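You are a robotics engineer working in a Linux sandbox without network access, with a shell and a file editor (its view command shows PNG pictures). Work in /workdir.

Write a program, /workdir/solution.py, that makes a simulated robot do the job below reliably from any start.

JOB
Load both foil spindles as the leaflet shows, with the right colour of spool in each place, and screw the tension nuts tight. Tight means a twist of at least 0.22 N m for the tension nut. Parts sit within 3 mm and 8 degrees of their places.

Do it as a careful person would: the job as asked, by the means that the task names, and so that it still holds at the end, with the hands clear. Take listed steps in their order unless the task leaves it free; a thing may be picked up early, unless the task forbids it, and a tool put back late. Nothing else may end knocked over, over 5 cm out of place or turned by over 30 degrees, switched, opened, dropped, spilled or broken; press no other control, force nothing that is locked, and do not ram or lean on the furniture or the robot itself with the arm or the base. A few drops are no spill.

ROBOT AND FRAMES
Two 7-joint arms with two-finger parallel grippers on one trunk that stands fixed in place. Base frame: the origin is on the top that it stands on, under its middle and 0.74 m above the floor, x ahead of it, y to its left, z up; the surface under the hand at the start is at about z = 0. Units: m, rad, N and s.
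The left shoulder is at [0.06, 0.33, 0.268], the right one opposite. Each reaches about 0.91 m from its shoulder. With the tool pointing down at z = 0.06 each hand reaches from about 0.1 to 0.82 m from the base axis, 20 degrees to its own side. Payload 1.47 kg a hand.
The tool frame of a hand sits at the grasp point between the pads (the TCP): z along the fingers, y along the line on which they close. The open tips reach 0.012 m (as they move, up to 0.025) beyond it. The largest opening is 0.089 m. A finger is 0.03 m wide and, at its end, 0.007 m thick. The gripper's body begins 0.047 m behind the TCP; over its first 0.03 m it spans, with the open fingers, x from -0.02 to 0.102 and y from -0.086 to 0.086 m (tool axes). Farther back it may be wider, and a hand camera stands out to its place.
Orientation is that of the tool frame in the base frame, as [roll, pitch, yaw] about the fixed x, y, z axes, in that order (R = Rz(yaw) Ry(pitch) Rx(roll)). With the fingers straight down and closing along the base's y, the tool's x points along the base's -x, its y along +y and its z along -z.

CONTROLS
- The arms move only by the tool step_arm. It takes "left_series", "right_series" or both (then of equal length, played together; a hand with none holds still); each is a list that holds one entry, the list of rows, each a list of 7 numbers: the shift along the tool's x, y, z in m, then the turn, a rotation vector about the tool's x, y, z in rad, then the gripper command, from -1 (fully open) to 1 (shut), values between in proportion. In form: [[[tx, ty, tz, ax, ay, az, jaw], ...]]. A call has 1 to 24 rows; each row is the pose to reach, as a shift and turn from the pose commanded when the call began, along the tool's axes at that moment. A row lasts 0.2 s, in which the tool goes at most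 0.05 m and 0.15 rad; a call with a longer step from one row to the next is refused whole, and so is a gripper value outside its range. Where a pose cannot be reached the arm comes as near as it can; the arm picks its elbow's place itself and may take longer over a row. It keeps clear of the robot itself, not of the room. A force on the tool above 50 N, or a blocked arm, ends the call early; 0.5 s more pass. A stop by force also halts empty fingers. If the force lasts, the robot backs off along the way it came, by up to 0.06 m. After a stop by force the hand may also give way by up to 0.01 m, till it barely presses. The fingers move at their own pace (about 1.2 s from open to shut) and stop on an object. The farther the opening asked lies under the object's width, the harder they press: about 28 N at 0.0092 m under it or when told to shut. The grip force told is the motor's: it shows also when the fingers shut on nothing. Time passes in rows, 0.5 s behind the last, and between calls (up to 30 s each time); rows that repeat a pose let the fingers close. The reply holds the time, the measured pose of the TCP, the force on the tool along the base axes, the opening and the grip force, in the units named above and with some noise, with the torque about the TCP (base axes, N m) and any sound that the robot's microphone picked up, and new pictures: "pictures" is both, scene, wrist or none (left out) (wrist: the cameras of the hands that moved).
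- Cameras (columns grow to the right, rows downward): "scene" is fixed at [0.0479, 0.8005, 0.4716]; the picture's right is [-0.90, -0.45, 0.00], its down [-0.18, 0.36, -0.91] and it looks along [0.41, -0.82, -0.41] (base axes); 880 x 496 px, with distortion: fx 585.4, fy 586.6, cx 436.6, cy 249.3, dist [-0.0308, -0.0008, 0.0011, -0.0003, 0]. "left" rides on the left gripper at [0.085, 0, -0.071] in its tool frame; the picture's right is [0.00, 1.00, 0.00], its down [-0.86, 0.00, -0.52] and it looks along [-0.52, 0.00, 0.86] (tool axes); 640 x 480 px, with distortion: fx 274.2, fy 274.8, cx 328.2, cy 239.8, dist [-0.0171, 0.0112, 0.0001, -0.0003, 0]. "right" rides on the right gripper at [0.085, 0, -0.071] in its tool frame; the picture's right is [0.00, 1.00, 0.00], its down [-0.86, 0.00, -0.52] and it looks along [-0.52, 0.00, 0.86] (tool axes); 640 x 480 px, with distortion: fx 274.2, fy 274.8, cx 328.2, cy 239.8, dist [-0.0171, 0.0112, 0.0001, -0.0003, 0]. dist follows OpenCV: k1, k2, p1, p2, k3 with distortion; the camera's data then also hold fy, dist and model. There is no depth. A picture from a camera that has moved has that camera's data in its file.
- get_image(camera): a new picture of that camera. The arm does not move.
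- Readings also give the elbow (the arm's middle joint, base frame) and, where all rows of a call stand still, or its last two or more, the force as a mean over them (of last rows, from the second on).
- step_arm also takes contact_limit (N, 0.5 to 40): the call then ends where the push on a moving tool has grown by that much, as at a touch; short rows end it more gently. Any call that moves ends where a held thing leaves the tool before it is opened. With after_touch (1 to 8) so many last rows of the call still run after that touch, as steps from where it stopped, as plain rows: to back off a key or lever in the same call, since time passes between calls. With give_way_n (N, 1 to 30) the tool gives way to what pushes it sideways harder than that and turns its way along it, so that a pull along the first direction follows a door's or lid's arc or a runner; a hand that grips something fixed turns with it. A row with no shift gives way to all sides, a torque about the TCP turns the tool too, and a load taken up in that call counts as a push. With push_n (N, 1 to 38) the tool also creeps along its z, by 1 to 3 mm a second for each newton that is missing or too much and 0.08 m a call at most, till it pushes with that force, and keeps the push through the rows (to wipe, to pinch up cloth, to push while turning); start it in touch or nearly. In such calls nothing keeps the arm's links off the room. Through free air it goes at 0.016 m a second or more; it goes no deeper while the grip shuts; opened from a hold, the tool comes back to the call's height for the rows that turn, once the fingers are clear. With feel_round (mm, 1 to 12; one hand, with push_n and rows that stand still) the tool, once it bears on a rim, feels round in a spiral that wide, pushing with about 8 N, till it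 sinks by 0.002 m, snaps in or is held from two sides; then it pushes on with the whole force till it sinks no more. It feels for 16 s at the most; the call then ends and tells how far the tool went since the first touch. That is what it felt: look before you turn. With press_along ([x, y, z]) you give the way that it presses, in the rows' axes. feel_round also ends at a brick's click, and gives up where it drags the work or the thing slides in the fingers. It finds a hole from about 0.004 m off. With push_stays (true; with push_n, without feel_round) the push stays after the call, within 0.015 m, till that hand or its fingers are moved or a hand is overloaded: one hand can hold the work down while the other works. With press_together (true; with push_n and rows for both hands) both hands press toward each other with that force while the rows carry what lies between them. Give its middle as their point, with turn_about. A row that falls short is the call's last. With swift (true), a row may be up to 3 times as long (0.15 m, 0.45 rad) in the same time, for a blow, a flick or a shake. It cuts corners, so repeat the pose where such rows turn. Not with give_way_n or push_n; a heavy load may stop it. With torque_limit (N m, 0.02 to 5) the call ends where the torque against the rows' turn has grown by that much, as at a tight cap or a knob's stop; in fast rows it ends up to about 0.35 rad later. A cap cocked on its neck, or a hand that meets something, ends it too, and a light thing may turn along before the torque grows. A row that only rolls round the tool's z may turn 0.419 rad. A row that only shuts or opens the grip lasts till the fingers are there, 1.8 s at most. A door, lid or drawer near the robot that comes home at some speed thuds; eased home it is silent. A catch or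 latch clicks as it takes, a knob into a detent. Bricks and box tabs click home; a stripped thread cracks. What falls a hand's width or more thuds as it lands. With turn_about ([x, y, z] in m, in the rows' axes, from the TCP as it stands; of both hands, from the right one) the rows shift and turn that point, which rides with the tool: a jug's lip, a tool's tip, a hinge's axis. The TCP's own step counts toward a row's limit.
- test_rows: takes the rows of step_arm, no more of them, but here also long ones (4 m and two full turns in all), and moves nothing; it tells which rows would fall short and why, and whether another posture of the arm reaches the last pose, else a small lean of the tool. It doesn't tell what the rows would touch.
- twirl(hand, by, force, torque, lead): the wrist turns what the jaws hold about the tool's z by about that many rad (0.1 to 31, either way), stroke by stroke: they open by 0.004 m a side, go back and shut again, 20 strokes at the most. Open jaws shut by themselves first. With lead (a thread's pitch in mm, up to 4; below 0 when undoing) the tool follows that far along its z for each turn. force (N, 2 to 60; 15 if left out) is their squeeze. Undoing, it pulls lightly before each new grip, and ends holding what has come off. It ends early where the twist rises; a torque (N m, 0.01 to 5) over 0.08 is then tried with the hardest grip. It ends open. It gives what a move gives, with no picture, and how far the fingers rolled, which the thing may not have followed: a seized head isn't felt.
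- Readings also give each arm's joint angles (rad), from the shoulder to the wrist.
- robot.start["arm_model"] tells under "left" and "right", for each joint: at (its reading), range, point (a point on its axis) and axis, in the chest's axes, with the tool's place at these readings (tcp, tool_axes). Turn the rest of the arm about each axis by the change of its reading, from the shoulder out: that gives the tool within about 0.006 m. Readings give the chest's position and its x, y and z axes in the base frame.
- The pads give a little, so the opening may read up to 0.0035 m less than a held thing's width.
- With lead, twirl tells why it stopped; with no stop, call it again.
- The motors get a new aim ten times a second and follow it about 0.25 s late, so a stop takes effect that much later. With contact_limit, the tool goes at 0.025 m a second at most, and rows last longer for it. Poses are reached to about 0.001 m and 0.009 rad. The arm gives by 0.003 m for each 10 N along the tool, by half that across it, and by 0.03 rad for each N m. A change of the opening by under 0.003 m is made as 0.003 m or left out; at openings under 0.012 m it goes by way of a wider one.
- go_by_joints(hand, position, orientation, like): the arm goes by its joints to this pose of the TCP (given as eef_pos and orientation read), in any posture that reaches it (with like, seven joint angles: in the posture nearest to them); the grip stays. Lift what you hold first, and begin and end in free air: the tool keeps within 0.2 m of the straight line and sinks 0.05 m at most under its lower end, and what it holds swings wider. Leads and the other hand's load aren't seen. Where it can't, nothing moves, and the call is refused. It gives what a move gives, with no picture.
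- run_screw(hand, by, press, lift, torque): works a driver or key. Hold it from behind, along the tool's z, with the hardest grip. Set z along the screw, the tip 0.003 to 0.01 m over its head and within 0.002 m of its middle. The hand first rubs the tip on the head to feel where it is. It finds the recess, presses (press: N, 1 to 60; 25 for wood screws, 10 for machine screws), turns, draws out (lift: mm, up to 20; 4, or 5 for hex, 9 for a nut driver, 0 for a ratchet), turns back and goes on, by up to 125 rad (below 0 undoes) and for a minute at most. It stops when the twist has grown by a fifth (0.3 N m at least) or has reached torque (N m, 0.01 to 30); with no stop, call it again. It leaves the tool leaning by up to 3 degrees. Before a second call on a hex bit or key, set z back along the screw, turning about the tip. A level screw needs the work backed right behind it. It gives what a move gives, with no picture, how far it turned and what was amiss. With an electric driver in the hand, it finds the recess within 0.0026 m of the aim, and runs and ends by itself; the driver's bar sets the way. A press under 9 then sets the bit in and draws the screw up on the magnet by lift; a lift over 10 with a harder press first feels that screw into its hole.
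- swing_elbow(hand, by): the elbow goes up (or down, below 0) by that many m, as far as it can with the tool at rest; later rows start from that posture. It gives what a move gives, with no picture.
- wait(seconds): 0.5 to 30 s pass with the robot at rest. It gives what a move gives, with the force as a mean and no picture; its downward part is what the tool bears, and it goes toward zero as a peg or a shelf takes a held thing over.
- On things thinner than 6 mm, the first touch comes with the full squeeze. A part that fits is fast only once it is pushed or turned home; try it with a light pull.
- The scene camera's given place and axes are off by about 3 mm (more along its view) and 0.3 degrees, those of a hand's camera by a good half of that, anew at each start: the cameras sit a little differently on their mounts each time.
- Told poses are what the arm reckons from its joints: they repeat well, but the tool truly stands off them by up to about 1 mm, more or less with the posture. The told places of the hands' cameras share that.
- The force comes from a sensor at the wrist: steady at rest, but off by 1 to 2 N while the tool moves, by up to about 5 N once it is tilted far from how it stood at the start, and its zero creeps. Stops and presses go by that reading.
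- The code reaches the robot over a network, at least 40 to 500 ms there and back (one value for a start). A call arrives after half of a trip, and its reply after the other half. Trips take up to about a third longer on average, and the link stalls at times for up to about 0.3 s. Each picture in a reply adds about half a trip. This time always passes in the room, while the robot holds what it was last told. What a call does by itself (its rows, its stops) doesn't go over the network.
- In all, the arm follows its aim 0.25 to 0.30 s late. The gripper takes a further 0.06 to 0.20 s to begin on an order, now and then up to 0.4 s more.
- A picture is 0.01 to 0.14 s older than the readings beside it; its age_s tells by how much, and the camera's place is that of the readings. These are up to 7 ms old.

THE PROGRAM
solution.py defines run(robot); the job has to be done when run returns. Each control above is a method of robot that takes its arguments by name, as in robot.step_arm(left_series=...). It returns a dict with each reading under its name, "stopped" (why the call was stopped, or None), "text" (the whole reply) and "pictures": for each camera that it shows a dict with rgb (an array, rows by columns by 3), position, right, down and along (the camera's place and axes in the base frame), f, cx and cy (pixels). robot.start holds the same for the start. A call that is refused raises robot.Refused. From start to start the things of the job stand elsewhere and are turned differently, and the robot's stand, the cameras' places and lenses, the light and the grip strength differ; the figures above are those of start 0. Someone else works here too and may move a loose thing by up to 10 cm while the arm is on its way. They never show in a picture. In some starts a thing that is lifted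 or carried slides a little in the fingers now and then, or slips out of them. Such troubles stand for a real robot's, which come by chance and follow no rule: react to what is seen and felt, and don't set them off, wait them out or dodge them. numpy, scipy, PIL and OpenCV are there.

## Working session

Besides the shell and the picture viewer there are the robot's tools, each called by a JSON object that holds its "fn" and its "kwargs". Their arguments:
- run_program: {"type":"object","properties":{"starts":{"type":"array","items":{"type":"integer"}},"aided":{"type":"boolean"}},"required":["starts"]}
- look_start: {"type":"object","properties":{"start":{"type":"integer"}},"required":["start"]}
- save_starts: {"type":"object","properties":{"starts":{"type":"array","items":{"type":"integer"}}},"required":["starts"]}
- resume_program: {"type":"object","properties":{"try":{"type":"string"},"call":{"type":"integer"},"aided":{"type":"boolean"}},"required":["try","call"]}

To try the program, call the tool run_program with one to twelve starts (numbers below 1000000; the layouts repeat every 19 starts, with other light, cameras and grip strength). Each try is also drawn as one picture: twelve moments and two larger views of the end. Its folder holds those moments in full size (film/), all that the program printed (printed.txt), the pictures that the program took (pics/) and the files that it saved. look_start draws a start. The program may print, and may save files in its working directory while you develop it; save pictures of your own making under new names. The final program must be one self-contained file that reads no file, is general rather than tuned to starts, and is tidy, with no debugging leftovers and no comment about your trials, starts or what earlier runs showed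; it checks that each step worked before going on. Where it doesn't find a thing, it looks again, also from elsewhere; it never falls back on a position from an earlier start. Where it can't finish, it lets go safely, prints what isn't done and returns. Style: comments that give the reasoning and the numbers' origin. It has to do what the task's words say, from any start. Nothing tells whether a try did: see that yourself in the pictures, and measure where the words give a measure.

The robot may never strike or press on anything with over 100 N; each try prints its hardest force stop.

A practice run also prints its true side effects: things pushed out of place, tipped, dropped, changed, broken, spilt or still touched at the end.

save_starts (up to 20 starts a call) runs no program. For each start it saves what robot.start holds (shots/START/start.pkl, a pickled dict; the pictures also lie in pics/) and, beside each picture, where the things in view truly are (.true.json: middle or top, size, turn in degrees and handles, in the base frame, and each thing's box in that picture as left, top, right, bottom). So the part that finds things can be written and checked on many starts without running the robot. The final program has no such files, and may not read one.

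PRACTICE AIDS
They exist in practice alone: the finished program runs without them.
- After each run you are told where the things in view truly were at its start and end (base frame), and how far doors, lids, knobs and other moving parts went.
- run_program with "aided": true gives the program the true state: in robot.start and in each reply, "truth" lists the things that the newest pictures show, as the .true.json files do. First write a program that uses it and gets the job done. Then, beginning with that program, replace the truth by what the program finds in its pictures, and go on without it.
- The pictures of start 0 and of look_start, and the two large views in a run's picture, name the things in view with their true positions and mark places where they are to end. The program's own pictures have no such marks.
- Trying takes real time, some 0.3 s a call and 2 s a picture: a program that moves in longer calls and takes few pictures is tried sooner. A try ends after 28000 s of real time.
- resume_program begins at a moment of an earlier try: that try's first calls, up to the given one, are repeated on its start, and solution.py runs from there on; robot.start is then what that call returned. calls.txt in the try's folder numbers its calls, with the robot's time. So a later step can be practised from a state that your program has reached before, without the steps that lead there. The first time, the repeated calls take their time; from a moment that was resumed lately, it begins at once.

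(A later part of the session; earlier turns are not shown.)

View /tmp/hid.png

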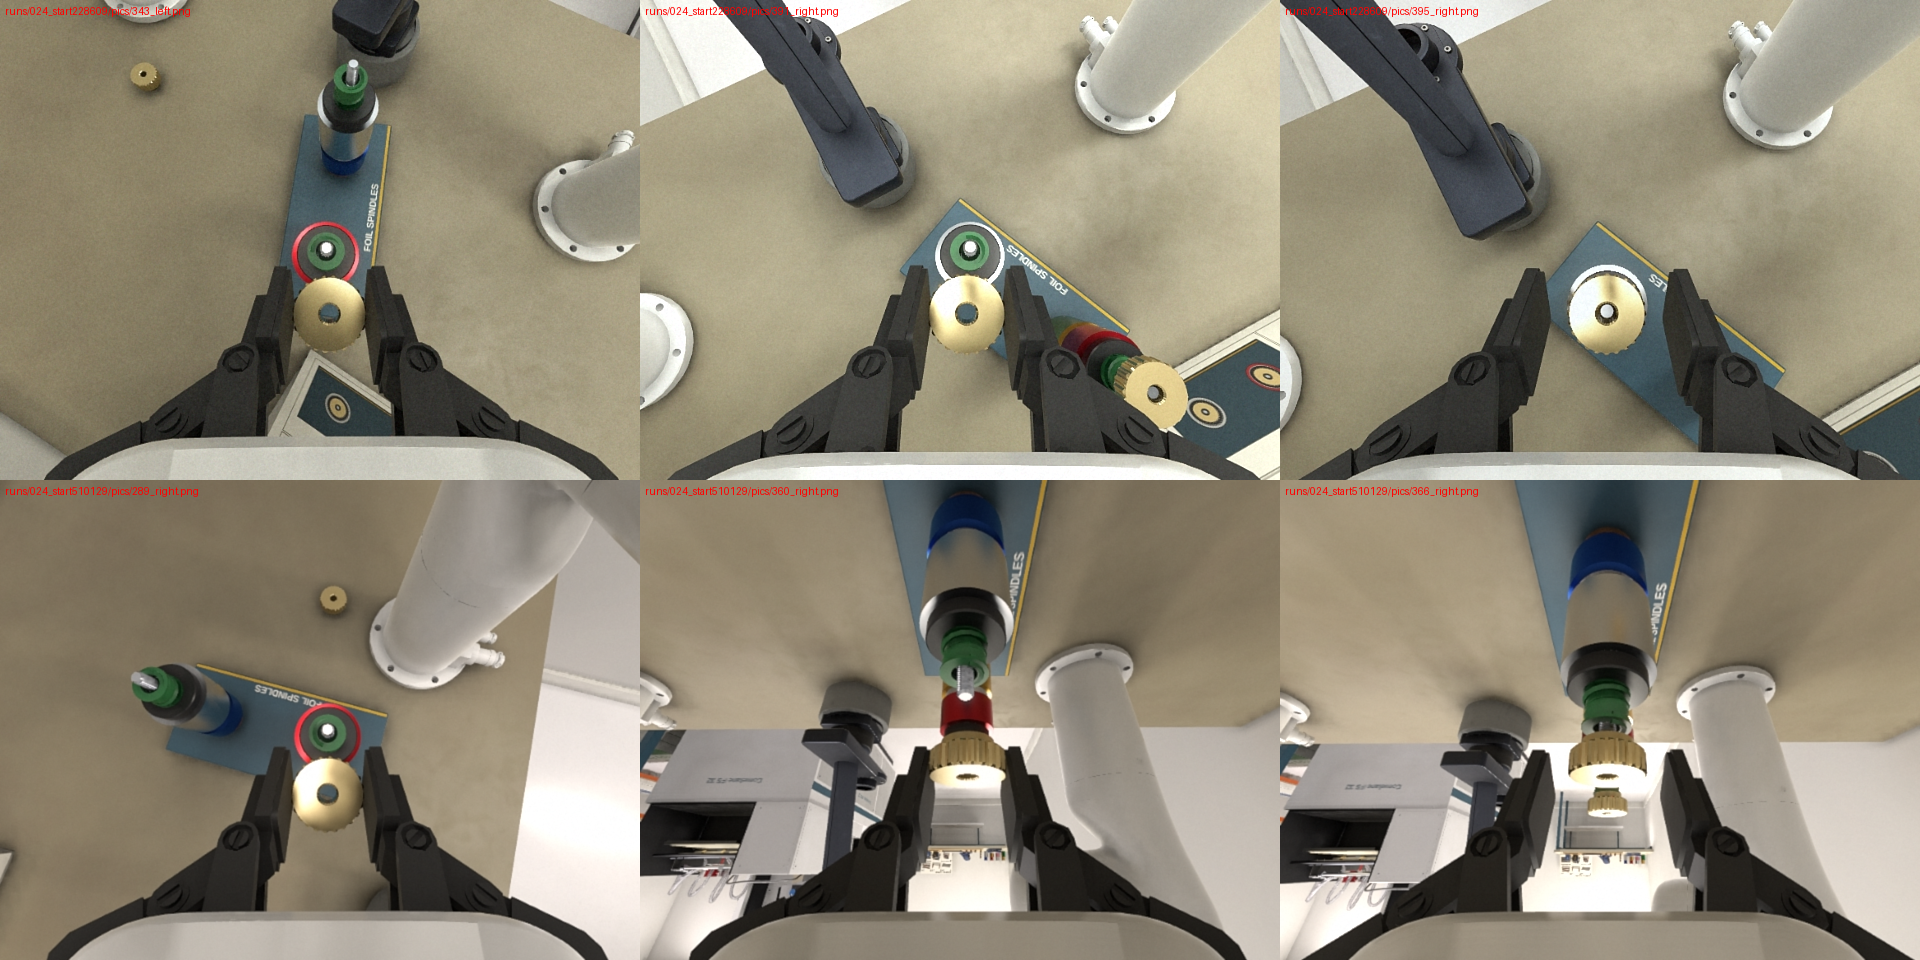

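{"fn": "run_program", "kwargs": {"starts": [91476,174689,771336,770742,555801,159657,166570,4115,8520]}}

```text
start 91476: the program ran to its end; ended at 1177 s after 516 calls; force stops 0; side effects: none; picture: runs/025_start91476/film.png
truly, at the start (base frame, m): spindle stand middle [0.231, -0.129, 0.085], turned -138.0 degrees; brake disc middle [0.137, -0.078, 0.005], turned -1.0 degrees; end cone middle [0.17, 0.036, 0.011], turned 161.0 degrees; wide foil spool middle [0.25, -0.403, 0.025], turned -38.0 degrees; double cone middle [0.218, 0.163, 0.017], turned -76.0 degrees; narrow foil spool middle [0.393, 0.137, 0.015], turned -121.0 degrees; end cone middle [0.353, 0.206, 0.011], turned -160.0 degrees; tension spring middle [0.101, 0.134, 0.01], turned 129.0 degrees; end cone middle [0.062, 0.084, 0.011], turned 139.0 degrees; narrow foil spool middle [0.037, -0.196, 0.015], turned 81.0 degrees; double cone middle [-0.135, -0.344, 0.017], turned -56.0 degrees; wide foil spool middle [0.323, 0.081, 0.025], turned 67.0 degrees; tension spring middle [-0.134, -0.015, 0.01], turned -112.0 degrees; tension nut middle [0.489, 0.232, 0.008], turned 21.0 degrees; tension nut middle [-0.082, -0.288, 0.008], turned -149.0 degrees; spindle leaflet middle [0.61, 0.011, 0.133], turned -134.0 degrees
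truly, at the end (base frame, m): spindle stand middle [0.232, -0.129, 0.085], turned -138.0 degrees; brake disc middle [0.186, -0.171, 0.021], turned -78.0 degrees; end cone middle [0.277, -0.088, 0.037], turned -170.0 degrees; wide foil spool middle [0.277, -0.087, 0.061], turned -38.0 degrees; double cone middle [0.185, -0.171, 0.071], turned -76.0 degrees; narrow foil spool middle [0.277, -0.087, 0.111], turned -76.0 degrees; end cone middle [0.186, -0.171, 0.125], turned -118.0 degrees; tension spring middle [0.277, -0.088, 0.146], turned 99.0 degrees; brake disc middle [0.277, -0.088, 0.021], turned 117.0 degrees; end cone middle [0.186, -0.171, 0.037], turned 102.0 degrees; narrow foil spool middle [0.185, -0.171, 0.051], turned 103.0 degrees; double cone middle [0.277, -0.088, 0.091], turned -164.0 degrees; wide foil spool middle [0.185, -0.171, 0.101], turned 67.0 degrees; end cone middle [0.277, -0.087, 0.125], turned 164.0 degrees; tension spring middle [0.185, -0.171, 0.146], turned 145.0 degrees; tension nut middle [0.277, -0.088, 0.164], turned -38.0 degrees
putting the brake disc on the left spindle: the brake disc is not to be seen in its place
putting the brake disc on the right spindle: the brake disc is no longer between the fingers
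putting the brake disc on the right spindle: the brake disc is not as it was seen before
putting the end cone on the right spindle: the end cone is no longer between the fingers
putting the tension spring on the right spindle: no way to take the tension spring
putting the tension spring on the right spindle: no way to take the tension spring
putting the tension nut on the right spindle: the tension nut is not in the fingers
putting the tension nut on the right spindle: the tension nut needs another grip
putting the tension nut on the right spindle: the tension nut is not as it was seen before
putting the tension nut on the right spindle: the tension nut is not as it was seen before
putting the tension nut on the right spindle: the tension nut is not as it was seen before
putting the tension nut on the right spindle: the tension nut is not as it was seen before
putting the tension nut on the right spindle: the tension nut is not as it was seen before
putting the tension nut on the right spindle: the tension nut is not as it was seen before
putting the tension nut on the right spindle: the tension nut is not as it was seen before
putting the tension nut on the right spindle: the tension nut is not as it was seen before
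putting the tension nut on the right spindle: the tension nut is no longer between the fingers
putting the tension nut on the right spindle: the tension nut is no longer between the fingers
Both spindles are loaded and tight.

start 174689: the program ran to its end; ended at 807 s after 344 calls; force stops 0; side effects: none; picture: runs/025_start174689/film.png
truly, at the start (base frame, m): spindle stand middle [0.167, -0.144, 0.085], turned 8.0 degrees; brake disc middle [0.426, -0.142, 0.005], turned -164.0 degrees; end cone middle [0.144, -0.028, 0.011], turned -146.0 degrees; wide foil spool middle [0.507, -0.286, 0.025], turned -103.0 degrees; double cone middle [0.122, 0.094, 0.017], turned -81.0 degrees; narrow foil spool middle [0.304, 0.197, 0.015], turned 174.0 degrees; end cone middle [0.212, 0.214, 0.011], turned -114.0 degrees; tension spring middle [0.478, -0.077, 0.01], turned 52.0 degrees; brake disc middle [0.335, -0.495, 0.005], turned 18.0 degrees; end cone middle [0.276, -0.323, 0.011], turned -10.0 degrees; narrow foil spool middle [0.376, -0.39, 0.015], turned -41.0 degrees; double cone middle [0.414, -0.271, 0.017], turned 119.0 degrees; wide foil spool middle [0.328, 0.102, 0.025], turned -176.0 degrees; tension spring middle [0.518, -0.154, 0.01], turned 169.0 degrees; tension nut middle [0.285, 0.299, 0.008], turned 40.0 degrees; tension nut middle [0.255, -0.454, 0.008], turned -98.0 degrees
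truly, at the end (base frame, m): spindle stand middle [0.167, -0.144, 0.085], turned 8.0 degrees; wide foil spool middle [0.106, -0.152, 0.061], turned -118.0 degrees; narrow foil spool middle [0.106, -0.152, 0.111], turned 159.0 degrees; end cone middle [0.228, -0.135, 0.125], turned -99.0 degrees; tension spring middle [0.229, -0.135, 0.146], turned 97.0 degrees; narrow foil spool middle [0.229, -0.136, 0.051], turned -11.0 degrees; wide foil spool middle [0.229, -0.136, 0.101], turned 154.0 degrees; end cone middle [0.106, -0.152, 0.125], turned -36.0 degrees; tension spring middle [0.106, -0.152, 0.146], turned -102.0 degrees; tension nut middle [0.106, -0.152, 0.164], turned 98.0 degrees; tension nut middle [0.228, -0.135, 0.164], turned -82.0 degrees
Both spindles are loaded and tight.

start 771336: the program ran to its end; ended at 818 s after 363 calls; force stops 0; side effects: none; picture: runs/025_start771336/film.png
truly, at the start (base frame, m): 
truly, at the end (base frame, m): spindle stand middle [0.483, 0.05, 0.085], turned -161.0 degrees; brake disc middle [0.542, 0.07, 0.021], turned 105.0 degrees; end cone middle [0.425, 0.029, 0.037], turned 123.0 degrees; wide foil spool middle [0.542, 0.071, 0.061], turned 81.0 degrees; double cone middle [0.541, 0.071, 0.091], turned 162.0 degrees; narrow foil spool middle [0.542, 0.071, 0.111], turned -135.0 degrees; end cone middle [0.542, 0.071, 0.125], turned -107.0 degrees; tension spring middle [0.425, 0.029, 0.146], turned 118.0 degrees; brake disc middle [0.425, 0.029, 0.021], turned 76.0 degrees; end cone middle [0.542, 0.071, 0.037], turned 144.0 degrees; narrow foil spool middle [0.425, 0.029, 0.051], turned -14.0 degrees; double cone middle [0.425, 0.029, 0.071], turned 69.0 degrees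; wide foil spool middle [0.425, 0.029, 0.101], turned 91.0 degrees; end cone middle [0.425, 0.029, 0.125], turned -112.0 degrees; tension spring middle [0.541, 0.07, 0.146], turned -143.0 degrees; tension nut middle [0.425, 0.029, 0.164], turned -119.0 degrees
putting the brake disc on the left spindle: the brake disc is not to be seen in its place
putting the end cone on the left spindle: the end cone is not as it was seen before
Both spindles are loaded and tight.

start 770742: the program ran to its end; ended at 798 s after 354 calls; force stops 0; side effects: none; picture: runs/025_start770742/film.png
truly, at the start (base frame, m): spindle stand middle [0.526, -0.144, 0.085], turned 71.0 degrees; brake disc middle [0.39, 0.317, 0.005], turned 65.0 degrees; end cone middle [0.367, -0.237, 0.011], turned -72.0 degrees; wide foil spool middle [0.276, -0.245, 0.025], turned 38.0 degrees; double cone middle [0.226, 0.158, 0.017], turned -74.0 degrees; narrow foil spool middle [0.362, 0.18, 0.015], turned -149.0 degrees; end cone middle [0.134, 0.233, 0.011], turned -115.0 degrees; tension spring middle [0.227, -0.028, 0.01], turned -49.0 degrees; brake disc middle [0.236, -0.318, 0.005], turned -1.0 degrees; end cone middle [0.348, -0.366, 0.011], turned -96.0 degrees; narrow foil spool middle [0.395, -0.463, 0.015], turned 80.0 degrees; double cone middle [0.109, -0.228, 0.017], turned 65.0 degrees; wide foil spool middle [0.342, 0.082, 0.025], turned 104.0 degrees; tension spring middle [0.092, -0.042, 0.01], turned 108.0 degrees; tension nut middle [0.209, 0.036, 0.008], turned 94.0 degrees; tension nut middle [0.236, -0.492, 0.008], turned 5.0 degrees
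truly, at the end (base frame, m): spindle stand middle [0.526, -0.143, 0.085], turned 71.0 degrees; brake disc middle [0.546, -0.085, 0.021], turned -21.0 degrees; end cone middle [0.546, -0.085, 0.037], turned -18.0 degrees; wide foil spool middle [0.506, -0.202, 0.061], turned 80.0 degrees; double cone middle [0.505, -0.202, 0.091], turned -149.0 degrees; narrow foil spool middle [0.505, -0.202, 0.111], turned -87.0 degrees; end cone middle [0.506, -0.202, 0.125], turned 125.0 degrees; tension spring middle [0.506, -0.202, 0.146], turned 10.0 degrees; brake disc middle [0.505, -0.202, 0.021], turned -42.0 degrees; end cone middle [0.506, -0.201, 0.037], turned -53.0 degrees; narrow foil spool middle [0.546, -0.085, 0.051], turned 154.0 degrees; double cone middle [0.546, -0.085, 0.071], turned 125.0 degrees; wide foil spool middle [0.547, -0.086, 0.101], turned 58.0 degrees; end cone middle [0.546, -0.085, 0.125], turned -126.0 degrees; tension spring middle [0.546, -0.085, 0.146], turned -118.0 degrees; tension nut middle [0.546, -0.085, 0.164], turned 141.0 degrees
putting the brake disc on the right spindle: the brake disc is no longer between the fingers
putting the brake disc on the right spindle: the brake disc is not as it was seen before
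putting the end cone on the left spindle: the way down for the end cone is not free
Both spindles are loaded and tight.

start 555801: the program ran to its end; ended at 710 s after 319 calls; force stops 0; side effects: none; picture: runs/025_start555801/film.png
truly, at the start (base frame, m): 
truly, at the end (base frame, m): spindle stand middle [0.545, -0.148, 0.085], turned 18.0 degrees; brake disc middle [0.604, -0.128, 0.021], turned -30.0 degrees; end cone middle [0.486, -0.167, 0.037], turned 164.0 degrees; wide foil spool middle [0.486, -0.168, 0.061], turned -32.0 degrees; double cone middle [0.486, -0.168, 0.091], turned -45.0 degrees; narrow foil spool middle [0.486, -0.168, 0.111], turned -126.0 degrees; end cone middle [0.604, -0.129, 0.125], turned -139.0 degrees; tension spring middle [0.604, -0.129, 0.146], turned 179.0 degrees; brake disc middle [0.486, -0.167, 0.021], turned 44.0 degrees; end cone middle [0.604, -0.128, 0.037], turned 60.0 degrees; narrow foil spool middle [0.604, -0.129, 0.051], turned -81.0 degrees; double cone middle [0.604, -0.129, 0.071], turned 1.0 degrees; wide foil spool middle [0.604, -0.129, 0.101], turned 164.0 degrees; end cone middle [0.486, -0.168, 0.125], turned -21.0 degrees; tension spring middle [0.486, -0.168, 0.146], turned 90.0 degrees; tension nut middle [0.604, -0.129, 0.164], turned 120.0 degrees
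Both spindles are loaded and tight.

start 159657: the program ran to its end; ended at 692 s after 349 calls; force stops 0; side effects: none; picture: runs/025_start159657/film.png
truly, at the start (base frame, m): 
truly, at the end (base frame, m): spindle stand middle [0.443, -0.124, 0.085], turned -81.0 degrees; brake disc middle [0.433, -0.062, 0.021], turned -103.0 degrees; end cone middle [0.433, -0.062, 0.037], turned 167.0 degrees; wide foil spool middle [0.433, -0.063, 0.061], turned -177.0 degrees; double cone middle [0.434, -0.062, 0.091], turned 132.0 degrees; narrow foil spool middle [0.434, -0.062, 0.111], turned -91.0 degrees; end cone middle [0.452, -0.184, 0.125], turned -103.0 degrees; tension spring middle [0.434, -0.062, 0.146], turned -88.0 degrees; brake disc middle [0.452, -0.185, 0.021], turned 169.0 degrees; end cone middle [0.452, -0.185, 0.037], turned -101.0 degrees; narrow foil spool middle [0.452, -0.185, 0.051], turned -2.0 degrees; double cone middle [0.452, -0.185, 0.071], turned -92.0 degrees; wide foil spool middle [0.452, -0.185, 0.101], turned 68.0 degrees; end cone middle [0.434, -0.063, 0.125], turned -105.0 degrees; tension spring middle [0.452, -0.186, 0.146], turned 170.0 degrees; tension nut middle [0.452, -0.185, 0.164], turned -172.0 degrees
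Both spindles are loaded and tight.

start 166570: the program ran to its end; ended at 893 s after 431 calls; force stops 0; side effects: none; picture: runs/025_start166570/film.png
truly, at the start (base frame, m): spindle stand middle [0.453, -0.035, 0.085], turned -90.0 degrees; brake disc middle [0.339, 0.179, 0.005], turned -135.0 degrees; end cone middle [0.194, 0.069, 0.011], turned -134.0 degrees; wide foil spool middle [0.446, -0.218, 0.025], turned -38.0 degrees; double cone middle [0.582, 0.015, 0.017], turned 165.0 degrees; narrow foil spool middle [0.451, 0.3, 0.015], turned -84.0 degrees; end cone middle [0.143, 0.231, 0.011], turned -84.0 degrees; tension spring middle [0.415, 0.226, 0.01], turned -166.0 degrees; brake disc middle [0.322, -0.059, 0.005], turned 158.0 degrees; narrow foil spool middle [0.596, -0.295, 0.015], turned 173.0 degrees; double cone middle [0.566, -0.166, 0.017], turned -146.0 degrees; wide foil spool middle [0.481, 0.168, 0.025], turned -47.0 degrees; end cone middle [0.276, -0.266, 0.011], turned -125.0 degrees; tension spring middle [0.589, -0.075, 0.01], turned 34.0 degrees; tension nut middle [0.228, 0.351, 0.008], turned -93.0 degrees; tension nut middle [0.397, -0.488, 0.008], turned -91.0 degrees
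truly, at the end (base frame, m): spindle stand middle [0.453, -0.035, 0.085], turned -90.0 degrees; brake disc middle [0.453, -0.097, 0.021], turned -135.0 degrees; end cone middle [0.453, -0.098, 0.037], turned 149.0 degrees; wide foil spool middle [0.453, 0.027, 0.061], turned -33.0 degrees; double cone middle [0.453, 0.027, 0.091], turned -165.0 degrees; narrow foil spool middle [0.453, 0.026, 0.111], turned -114.0 degrees; end cone middle [0.453, 0.027, 0.125], turned -24.0 degrees; tension spring middle [0.453, 0.027, 0.146], turned 179.0 degrees; brake disc middle [0.453, 0.027, 0.021], turned 177.0 degrees; end cone middle [0.453, 0.027, 0.037], turned -113.0 degrees; narrow foil spool middle [0.453, -0.097, 0.051], turned -127.0 degrees; double cone middle [0.453, -0.097, 0.071], turned -102.0 degrees; wide foil spool middle [0.453, -0.098, 0.101], turned -78.0 degrees; end cone middle [0.453, -0.098, 0.125], turned -125.0 degrees; tension spring middle [0.453, -0.098, 0.146], turned 67.0 degrees; tension nut middle [0.453, -0.097, 0.164], turned -103.0 degrees
putting the tension nut on the left spindle: the tension nut is not in the fingers
putting the tension nut on the right spindle: the tension nut is not to be seen in its place
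putting the tension nut on the right spindle: the tension nut needs another grip
putting the tension nut on the right spindle: the tension nut is not as it was seen before
putting the tension nut on the right spindle: the tension nut is not as it was seen before
putting the tension nut on the right spindle: the tension nut is not as it was seen before
putting the tension nut on the right spindle: the tension nut is not as it was seen before
putting the tension nut on the right spindle: the tension nut is not as it was seen before
putting the tension nut on the right spindle: the tension nut is not as it was seen before
Both spindles are loaded and tight.

start 4115: the program ran to its end; ended at 1672 s after 763 calls; force stops 1, the hardest at 50 N; side effects: none; picture: runs/025_start4115/film.png
truly, at the start (base frame, m): spindle stand middle [0.429, 0.107, 0.085], turned -94.0 degrees; brake disc middle [0.308, -0.08, 0.005], turned 177.0 degrees; end cone middle [0.341, 0.471, 0.011], turned 128.0 degrees; wide foil spool middle [0.48, -0.097, 0.025], turned -117.0 degrees; double cone middle [0.247, 0.223, 0.017], turned 144.0 degrees; narrow foil spool middle [0.439, 0.398, 0.015], turned -69.0 degrees; end cone middle [0.233, 0.37, 0.011], turned -79.0 degrees; tension spring middle [0.555, 0.154, 0.01], turned 22.0 degrees; brake disc middle [0.491, -0.225, 0.005], turned -92.0 degrees; end cone middle [0.367, -0.36, 0.011], turned 26.0 degrees; narrow foil spool middle [0.384, -0.214, 0.015], turned -42.0 degrees; double cone middle [0.191, 0.123, 0.017], turned -1.0 degrees; wide foil spool middle [0.389, 0.306, 0.025], turned -69.0 degrees; end cone middle [0.207, -0.27, 0.011], turned -124.0 degrees; tension spring middle [0.295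, -0.203, 0.01], turned 139.0 degrees; tension nut middle [0.316, 0.283, 0.008], turned 171.0 degrees
truly, at the end (base frame, m): spindle stand middle [0.429, 0.107, 0.085], turned -94.0 degrees; brake disc middle [0.433, 0.169, 0.021], turned -156.0 degrees; end cone middle [0.433, 0.169, 0.037], turned 37.0 degrees; wide foil spool middle [0.48, -0.097, 0.025], turned -117.0 degrees; double cone middle [0.247, 0.223, 0.017], turned 144.0 degrees; narrow foil spool middle [0.439, 0.398, 0.015], turned -69.0 degrees; end cone middle [0.233, 0.37, 0.011], turned -79.0 degrees; tension spring middle [0.555, 0.154, 0.01], turned 22.0 degrees; brake disc middle [0.426, 0.045, 0.021], turned -59.0 degrees; end cone middle [0.426, 0.045, 0.037], turned -139.0 degrees; narrow foil spool middle [0.384, -0.214, 0.015], turned -42.0 degrees; double cone middle [0.191, 0.123, 0.017], turned -1.0 degrees; wide foil spool middle [0.389, 0.306, 0.025], turned -69.0 degrees; end cone middle [0.207, -0.27, 0.011], turned -124.0 degrees; tension spring middle [0.295, -0.203, 0.01], turned 139.0 degrees; tension nut middle [0.316, 0.283, 0.008], turned 171.0 degrees
putting the gold spool on the left spindle: no gold spool is to be seen
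putting the gold spool on the left spindle: no gold spool is to be seen
putting the gold spool on the left spindle: no gold spool is to be seen
putting the gold spool on the left spindle: no gold spool is to be seen
putting the gold spool on the left spindle: no gold spool is to be seen
putting the gold spool on the left spindle: no gold spool is to be seen
putting the gold spool on the left spindle: no gold spool is to be seen
putting the gold spool on the left spindle: no gold spool is to be seen
putting the gold spool on the left spindle: no gold spool is to be seen
putting the gold spool on the left spindle: no gold spool is to be seen
putting the gold spool on the left spindle: no gold spool is to be seen
putting the gold spool on the left spindle: no gold spool is to be seen
putting the gold spool on the left spindle: no gold spool is to be seen
putting the gold spool on the left spindle: no gold spool is to be seen
putting the gold spool on the left spindle: no gold spool is to be seen
putting the gold spool on the left spindle: no gold spool is to be seen
putting the gold spool on the left spindle: no gold spool is to be seen
putting the gold spool on the left spindle: stopped (right hand): the force on the tool passed its limit at 50 N (the readings are from after the stop); the commanded pose is now the measured one
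putting the gold spool on the left spindle: no gold spool is to be seen
putting the gold spool on the left spindle: no gold spool is to be seen
Not done: putting the gold spool on the left spindle; putting the blue spool on the right spindle; putting the double cone on the left spindle; putting the double cone on the right spindle; putting the red spool on the left spindle; putting the silver spool on the right spindle; putting the end cone on the left spindle; putting the end cone on the right spindle; putting the tension spring on the left spindle; putting the tension spring on the right spindle; putting the tension nut on the left spindle; tightening the tension nut on the left spindle; putting the tension nut on the right spindle; tightening the tension nut on the right spindle

start 8520: the program ran to its end; ended at 691 s after 339 calls; force stops 0; side effects: none; picture: runs/025_start8520/film.png
truly, at the start (base frame, m): 
truly, at the end (base frame, m): spindle stand middle [0.49, -0.163, 0.085], turned 147.0 degrees; brake disc middle [0.543, -0.197, 0.021], turned -44.0 degrees; end cone middle [0.542, -0.197, 0.037], turned 63.0 degrees; wide foil spool middle [0.543, -0.197, 0.061], turned 24.0 degrees; double cone middle [0.438, -0.13, 0.071], turned 113.0 degrees; narrow foil spool middle [0.543, -0.197, 0.111], turned 152.0 degrees; end cone middle [0.438, -0.13, 0.125], turned -74.0 degrees; tension spring middle [0.438, -0.13, 0.146], turned 177.0 degrees; brake disc middle [0.438, -0.13, 0.021], turned -179.0 degrees; end cone middle [0.438, -0.13, 0.037], turned -29.0 degrees; narrow foil spool middle [0.438, -0.13, 0.051], turned 151.0 degrees; double cone middle [0.543, -0.197, 0.091], turned 45.0 degrees; wide foil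 spool middle [0.438, -0.129, 0.101], turned 127.0 degrees; end cone middle [0.543, -0.197, 0.125], turned -73.0 degrees; tension spring middle [0.543, -0.197, 0.146], turned 30.0 degrees; tension nut middle [0.542, -0.197, 0.164], turned -4.0 degrees
Both spindles are loaded and tight.
```

```bash
cd /workdir && cp solution.py dev/solution_v025.py && ls runs/025_start4115/pics | wc -l && ls runs/025_start4115/pics | grep png | head -40 | tr '\n' ' ' && grep -n -v "step_arm$\|go_by_joints$" runs/025_start4115/calls.txt | head; ls dev; cat dev/rec.py; cat dev/show.py
```

```text
506
000_left.png 000_right.png 000_scene.png 002_right.png 005_right.png 007_right.png 010_left.png 018_left.png 020_left.png 027_left.png 033_left.png 044_right.png 046_right.png 052_right.png 058_right.png 068_left.png 070_left.png 077_left.png 083_left.png 094_right.png 096_right.png 105_right.png 111_right.png 117_right.png 119_right.png 124_left.png 128_right.png 131_left.png 135_right.png 137_left.png 140_right.png 142_right.png 146_left.png 149_right.png 154_left.png 156_right.png 158_right.png 162_right.png 164_left.png 166_left.png a.png
b.png
build_inject.sh
cam.py
collect.py
crops.py
data.py
dry.py
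dryall.sh
exp1.py
exp2.py
exp3.py
exp4.py
exp_common.py
exp_model.py
exp_nut.py
fits.py
inject.py
leaf0.png
lib.py
lib0.py
lowers.py
m0.png
m1.png
mont.py
notes.sh
plot.py
rec.py
replay.py
rooms.pkl
rooms.py
rows.pkl
show.py
solution_v025.py
sub.py
summ.py
summ2.py
t.py
t10.py
t11.py
t12.py
t13.py
t14.py
t15.py
t16.py
t17.py
t18.py
t19.py
t2.py
t20.py
t21.py
t22.py
t23.py
t24.py
t25.py
t26.py
t27.py
t28.py
t29.py
t3.py
t30.py
t31.py
t32.py
t33.py
t4.py
t40.py
t41.py
t42.py
t43.py
t44.py
t45.py
t46.py
t5.py
t50.py
t51.py
t52.py
t53.py
t54.py
t55.py
t56.py
t57.py
t58.py
t59.py
t6.py
t60.py
t61.py
t7.py
t8.py
t9.py
truths.pkl
vis.py
worlds.pkl

import pickle as _pickle, builtins as _builtins
class _Rec:
    """Practice only: records every call and reply."""
    def __init__(s,robot):
        s._r=robot; s.start=robot.start; s.Refused=robot.Refused; s._f=open('log.pkl','wb'); s._n=-1; s._put('start',{},robot.start)
    def _put(s,name,kw,r):
        r=dict(r); s._n+=1; s._t=r.get('time_s',0)
        if r.get('pictures'): r['pictures']={c:{**{k:v for k,v in p.items() if k!='rgb'},'sum':int(p['rgb'].astype('int64').sum())} for c,p in r['pictures'].items()}
        _pickle.dump((name,kw,r),s._f); s._f.flush()
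    def __getattr__(s,name):
        def f(**kw):
            if s._t>_LIMIT: raise _Enough()
            try: r=getattr(s._r,name)(**kw)
            except s.Refused as e: s._put(name,kw,{'refused':str(e)}); raise
            s._put(name,kw,r); return r
        return f
class _Enough(BaseException): pass
_run=run
def run(robot):
    global print
    rec=_Rec(robot)
    def print(*a):
        import sys,traceback
        e=sys.exc_info()[1]
        with open('notes.txt','a') as f:
            if e and not isinstance(e,(Trouble,_Enough)): traceback.print_exc(file=f)
            _builtins.print(f"[{rec._n}]",*a,file=f)
        if not e or isinstance(e,_Enough): _builtins.print(str(a[0])[:100])
    try: _run(rec)
    except _Enough: print('cut off')
"""show.py RUN first last: one line per call."""
from vis import *
from data import *
import sys
def brief(rep):
    return ' | '.join(l for l in rep['text'].split('\n') if not l.startswith(('left_','right_','chest','time_s','truth','picture','head pan')) and 'camera' not in l and 'joints allow' not in l).split('; the commanded')[0].replace('the force on the tool changed by as much as was asked','contact').replace('; the commanded pose is now the measured one','')
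def side_of(kw): return kw.get('hand') or ('left' if 'left_series' in kw else 'right')
def line(i,name,kw,rep):
    s=side_of(kw)
    if 'refused' in rep: return f"{i} {name} {s[0]} REFUSED {rep['refused'][:200]}"
    T=toolpose(rep,s); opt=''.join(k[0].upper() for k in kw if k in('contact_limit','feel_round','torque_limit','pictures'))
    dq=' dq%.2f'%np.abs(np.array(rep[s+'_joint angles'])-kw['like']).max() if 'like' in kw else ''
    return f"{i} {rep['time_s']:.0f}s {name[:2]}{opt} {s[0]} {(T.p*1e3).round(1).tolist()} w{rep[s+'_gripper_width']*1e3:.1f} F{np.round(rep[s+'_contact_force'],1).tolist()}{dq} {brief(rep)[:220]}".replace(', ',' ')
if __name__=='__main__':
    L=log(glob.glob('/workdir/runs/'+sys.argv[1].replace('/','_start'))[0])
    for i in range(max(1,int(sys.argv[2])),min(len(L),int(sys.argv[3])+1)): print(line(i,*L[i]))
```

View /workdir/runs/025_start4115/film.png

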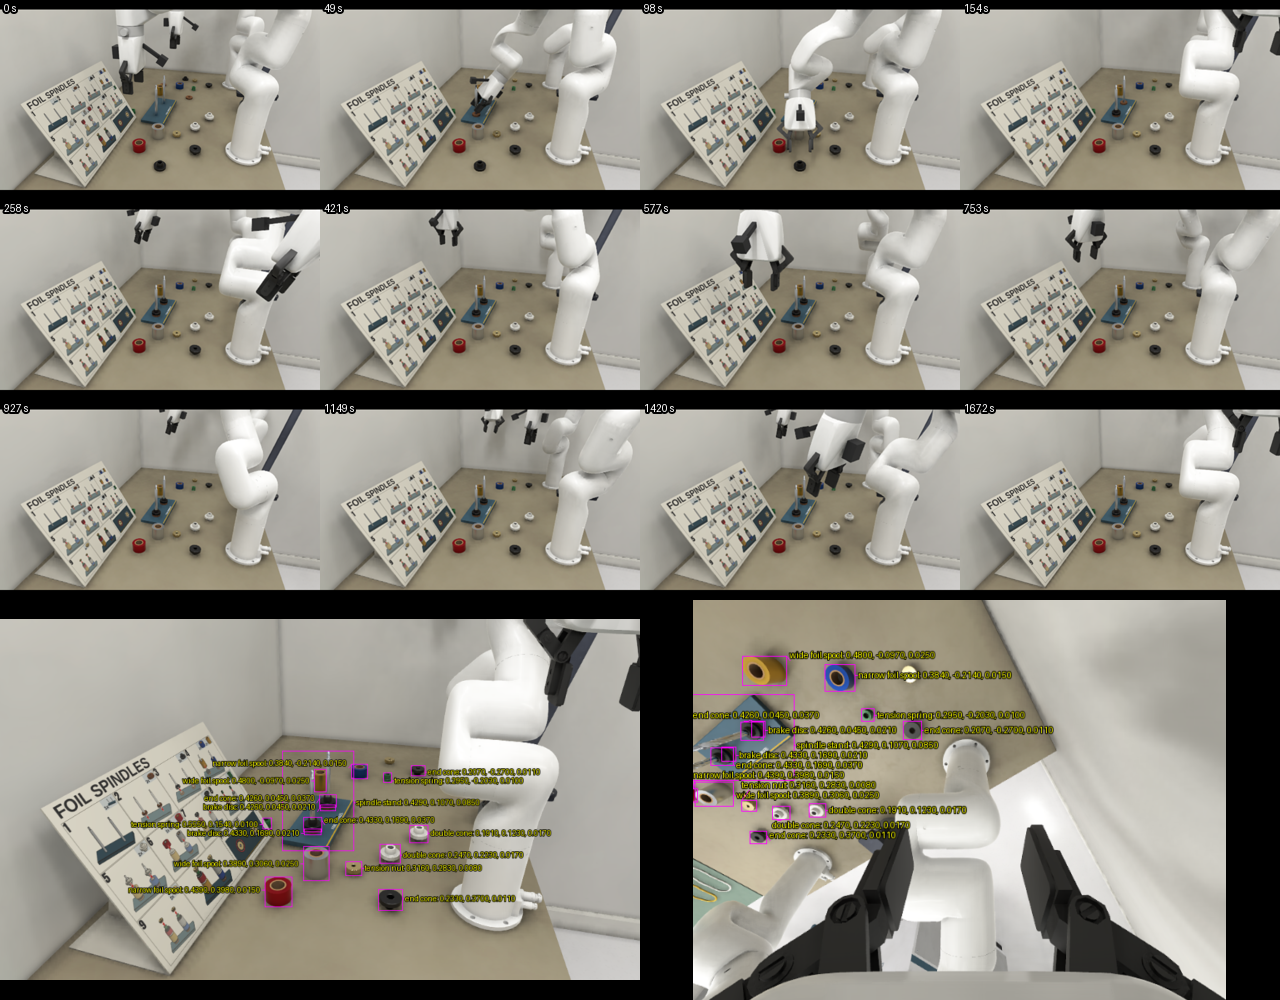

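```bash
cd /workdir && cat dev/vis.py dev/data.py dev/replay.py dev/sub.py dev/inject.py dev/build_inject.sh dev/notes.sh; wc -l src/*
```

```text
from lib import *
def toolpose(reply,side): return Pose(np.array(reply[side+'_eef_pos']),Rotation.from_euler('xyz',reply[side+'_orientation']).as_matrix())
def overlay(view,items,box=None,scale=2,text=None,field=False):
    im=view.rgb[...,::-1].astype(np.uint8)
    if field: im=cv2.cvtColor((255*norm(view.edge_field(0))).clip(0,255).astype(np.uint8),cv2.COLOR_GRAY2BGR)
    x0,y0,x1,y1=[int(v) for v in (box if box is not None else (0,0,*view.size))]
    im=cv2.warpAffine(im,np.float32([[scale,0,(0.5-x0)*scale-0.5],[0,scale,(0.5-y0)*scale-0.5]]),(int(round((x1-x0)*scale)),int(round((y1-y0)*scale))),flags=cv2.INTER_CUBIC)
    for it in items:
        shape,pose=it[:2]; pts=view.trace(shape,pose,it[3] if len(it)>3 else ())[0]
        for p in view.project(pts):
            u,v=((p-[x0,y0]+0.5)*scale-0.5).round().astype(int)
            if 0<=v<im.shape[0] and 0<=u<im.shape[1]: im[v:v+1+(scale>3),u:u+1+(scale>3)]=(255,0,255)
        if len(it)>2 and it[2]: cv2.putText(im,it[2],tuple(((view.project(pose.p)-[x0,y0])*scale+[-25,-18]).astype(int)),0,0.4,(0,0,255))
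    if text: cv2.putText(im,text,(2,11),0,0.38,(0,255,255))
    return im
def around(view,items,text=None,size=200,margin=1.3,**k):
    px=view.project(items[0][1].out(items[0][0].edges(items[0][1].into(view.camera.p))[:,:3])); c=(px.max(0)+px.min(0))/2; h=int(max(np.ptp(px,axis=0).max()/2*margin,8)); c=c.astype(int)
    return cv2.resize(overlay(view,items,(c[0]-h,c[1]-h,c[0]+h,c[1]+h),size/2/h,text,**k),(size,size))
def sheet(ims,cols,out='/workdir/dev/a.png'):
    ims=list(ims)
    while len(ims)%cols: ims.append(0*ims[0])
    cv2.imwrite(out,np.vstack([np.hstack(ims[i:i+cols]) for i in range(0,len(ims),cols)]))
import data
def survey_views(run):
    """Views of an old survey run with finger-calibrated mounts."""
    L=data.log(run); out=[]
    for side in HANDS:
        S=data.shots(run,(side,)); R=[s[3] if side+'_eef_pos' in s[3] else L[s[0]-1][2] for s in S]
        P=[data.pic(s) for s in S]; T=[toolpose(r,side) for r in R]; V=[View(p) for p in P]
        M=[fit(v,Fingers,t,freedom(0.005*t.R.T),pull=0.01).pose.inverse()@v.camera for v,t in zip(V,T)]
        M=[M[k] for k in (0,2,3)]
        mount=Pose(np.median([m.p for m in M],0),Rotation.from_matrix([m.R for m in M]).mean().as_matrix())
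        for k,(p,t,r) in enumerate(zip(P,T,R)):
            v=View(p,t@mount,Fingers.hiders(t,0.089)+list(MAST),table_tone(run,side)); v.side=side; v.tool=t; v.reply=r; v.k=k; out.append(v)
    return out
def true_parts(lay):
    out=[]; n={'wide foil spool':[GOLD,SILVER],'narrow foil spool':[RED,BLUE]}
    for t in data.truths()[lay]:
        k={'brake disc':[DISC],'end cone':[CONE],'double cone':[DOUBLE],'tension spring':[SPRING],'tension nut':[NUT],**n}.get(t['name'])
        if k: out.append(Part(k[0],Pose(np.array(t['centre']),attitude(0,np.radians(t['tilt'])))))
    return out

import functools
@functools.cache
def table_tone(run,side):
    st=dict(data.log(run)[0][2]); st['pictures']={side:{**st['pictures'][side],'rgb':cv2.imread(run+'/pics/000_%s.png'%side)[...,::-1]}}
    a=Arm(FakeRobot(st),side); a.view([]); return a.table_tone
import pickle, glob, os, json, cv2, numpy as np
def log(run):
    out=[]
    with open(run+'/log.pkl','rb') as f:
        while True:
            try: out.append(pickle.load(f))
            except Exception: break
    return out
def index(run):
    p=run+'/index.pkl'
    cache='/tmp/idx_'+os.path.basename(run)+'.pkl'
    if os.path.exists(cache): return pickle.load(open(cache,'rb'))
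    d={int(cv2.imread(f).astype('int64').sum()):f for f in sorted(glob.glob(run+'/pics/*.png'))}
    pickle.dump(d,open(cache,'wb')); return d
def shots(run,cams=('left','right')):
    """(call number, camera, picture dict, reply, file)"""
    idx=index(run); out=[]
    for n,(name,kw,r) in enumerate(log(run)):
        for c,p in (r.get('pictures') or {}).items():
            if c in cams and p['sum'] in idx: out.append((n,c,p,r,idx[p['sum']]))
    return out
def pic(s):
    p=dict(s[2]); p['rgb']=cv2.imread(s[4])[...,::-1].copy(); return p
def startno(run): return int(run.split('start')[-1])
SURVEYS=sorted(glob.glob('/workdir/runs/01[012]_start*'),key=startno)
def truths():
    cache='/workdir/dev/truths.pkl'
    if os.path.exists(cache): return pickle.load(open(cache,'rb'))
    T={}
    for run in SURVEYS:
        L=T.setdefault(startno(run)%19,[])
        for name,kw,r in log(run):
            for t in r.get('truth') or []:
                if not any(u['name']==t['name'] and np.hypot(*np.subtract(u['centre'],t['centre'])[:2])<0.02 for u in L): L.append(t)
    for f in glob.glob('/workdir/shots/*/pics/*.true.json'):
        L=T[int(f.split('/')[3])%19]
        for t in json.load(open(f))['things']:
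            if not any(u['name']==t['name'] and np.hypot(*np.subtract(u['centre'],t['centre'])[:2])<0.02 for u in L): L.append(t)
    pickle.dump(T,open(cache,'wb')); return T
"""Runs a try's own solution.py again on its logged replies."""
import os; os.environ['OMP_NUM_THREADS']=os.environ['OPENBLAS_NUM_THREADS']='1'
from data import *
import types,sys
np.set_printoptions(precision=4,suppress=True,linewidth=170)
class End(BaseException): pass
class Replay:
    class Refused(Exception): pass
    def __init__(s,run,until=1e9): s.L=log(run); s.idx=index(run); s.n=0; s.until=until; s.start=s.get(0)
    def get(s,n):
        r=dict(s.L[n][2])
        if r.get('pictures'): r['pictures']={c:{**p,'rgb':cv2.imread(s.idx[p['sum']])[...,::-1].copy()} for c,p in r['pictures'].items() if p['sum'] in s.idx}
        return r
    def __getattr__(s,name):
        def f(**kw):
            s.n+=1
            if s.n>=min(len(s.L),s.until): raise End()
            n,k,r=s.L[s.n]
            if n!=name or set(k)!=set(kw) or 'like' in k and np.abs(np.subtract(k['like'],kw['like'])).max()>0.01: print('DIVERGED at',s.n); raise End()
            if 'refused' in r: raise s.Refused(r['refused'])
            return s.get(s.n)
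        return f
def rundir(t): return glob.glob('/workdir/runs/'+t.replace('/','_start'))[0]
def load(t,until=1e9):
    run=rundir(t); m=types.ModuleType('sol'); sys.modules['sol']=m
    exec(compile(open(run+'/solution.py').read().split('import pickle as _pickle')[0],run+'/solution.py','exec'),m.__dict__)
    return m,Replay(run,until)
def play(job):
    try: job.run()
    except End: pass
    return job
def sub(f,a,b):
    f='/workdir/'+f if not f.startswith('/') else f
    s=open(f).read(); assert s.count(a)==1,(f,a,s.count(a)); open(f,'w').write(s.replace(a,b))
G,T,V,F,A,C,H,J=['src/%s.py'%n for n in '10_geometry 20_things 30_view 35_find 40_arm 50_control 55_holds 60_job'.split()]
def between(f,a,b,new):
    f='/workdir/'+f; s=open(f).read(); assert s.count(a)==1,(a,s.count(a)); i=s.index(a); j=s.index(b,i+1) if b else len(s); open(f,'w').write(s[:i]+new+s[j:])

# Practice only: provoke the rare cases (a part that lands on its side, a stand that isn't where it was).
_pick, _find_tip, _load = Job.pick, Job.find_tip, Job.load
def _luck(self):
    if not hasattr(self,'luck'):
        self.luck=np.random.default_rng(int(abs(self.robot.start['left_eef_pos'][0])*1e4))
    return self.luck
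def _pick2(self, approach):
    _pick(self, approach)
    arm, kind = approach.arm, approach.held.kind
    if kind not in self.dropped and _luck(self).random() < _P_DROP*(3 if kind in (NUT,DOUBLE) else 1):
        self.dropped.add(kind)
        lean = np.arcsin(arm.aim.R[2,0])
        for a in (1.2, 1.0, 0.8, 0.6):
            goal = Pose(arm.aim.p+0.01*UP, arm.aim.R @ turn([0, (-a if lean>0.1 else a), 0]))
            q, sp, ok = arm.joints[None], self.present_space(arm), True
            for s in np.linspace(0,1,14):
                P = arm.aim.toward(goal,s); q,fine = arm.chain.follow(q,P.p[None],P.R[None]); ok &= bool(fine[0] and sp.clearance(q)[0]>0.003)
            if ok:
                arm.move(goal); break
        print('','INJECT drop', kind.name, a, ok)
        arm.set_opening(2*kind.radius+0.02); arm.set_opening(0)
        self.check_grip(arm)
def _shift(self):
    r=_luck(self); s=self.room.stand
    self.room.set_stand(Match(Pose(s.p+r.uniform(0.03,0.09)*level(r.uniform(0,6.3)), turns_about(UP,r.uniform(-.2,.2))@s.R),*[getattr(self.room.fixtures[Stand],k) for k in('score','seen','length')]))
def _find_tip2(self, view, spindle):
    if 'early' not in self.moves and _luck(self).random()<_P_MOVE:
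        self.moves.add('early'); _shift(self); print('','INJECT stand early')
    tip=_find_tip(self,view,spindle)
    return tip
Job.dropped, Job.moves = set(), set()
Job.pick, Job.find_tip = _pick2, _find_tip2
cd /workdir; cat src/*.py > solution.py; echo "_P_DROP=$1; _P_MOVE=$2; _LIMIT=$3" >> solution.py; cat dev/inject.py dev/rec.py >> solution.py; python3 -c "exec(open('/workdir/solution.py').read())"
for d in /workdir/runs/$1_*; do echo "== ${d##*/}"; [ -f $d/notes.txt ] && grep -v 'Both spindles' $d/notes.txt | sed 's/putting the //; s/ on the / /; s/ spindle:/:/' | cut -c1-${2:-150} | head -${3:-30}; done
   10 src/00_head.py
  156 src/10_geometry.py
  200 src/20_things.py
  192 src/30_view.py
  237 src/35_find.py
  321 src/40_arm.py
  125 src/50_control.py
   73 src/55_holds.py
  614 src/60_job.py
 1928 total
```

{"fn": "save_starts", "kwargs": {"starts": [4115,91476,166570]}}

```text
shots/4115: start.pkl, pics/000_scene.true.json, pics/000_right.true.json, pics/000_left.true.json
shots/91476: start.pkl, pics/000_scene.true.json, pics/000_right.true.json, pics/000_left.true.json
shots/166570: start.pkl, pics/000_scene.true.json, pics/000_right.true.json, pics/000_left.true.json
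```

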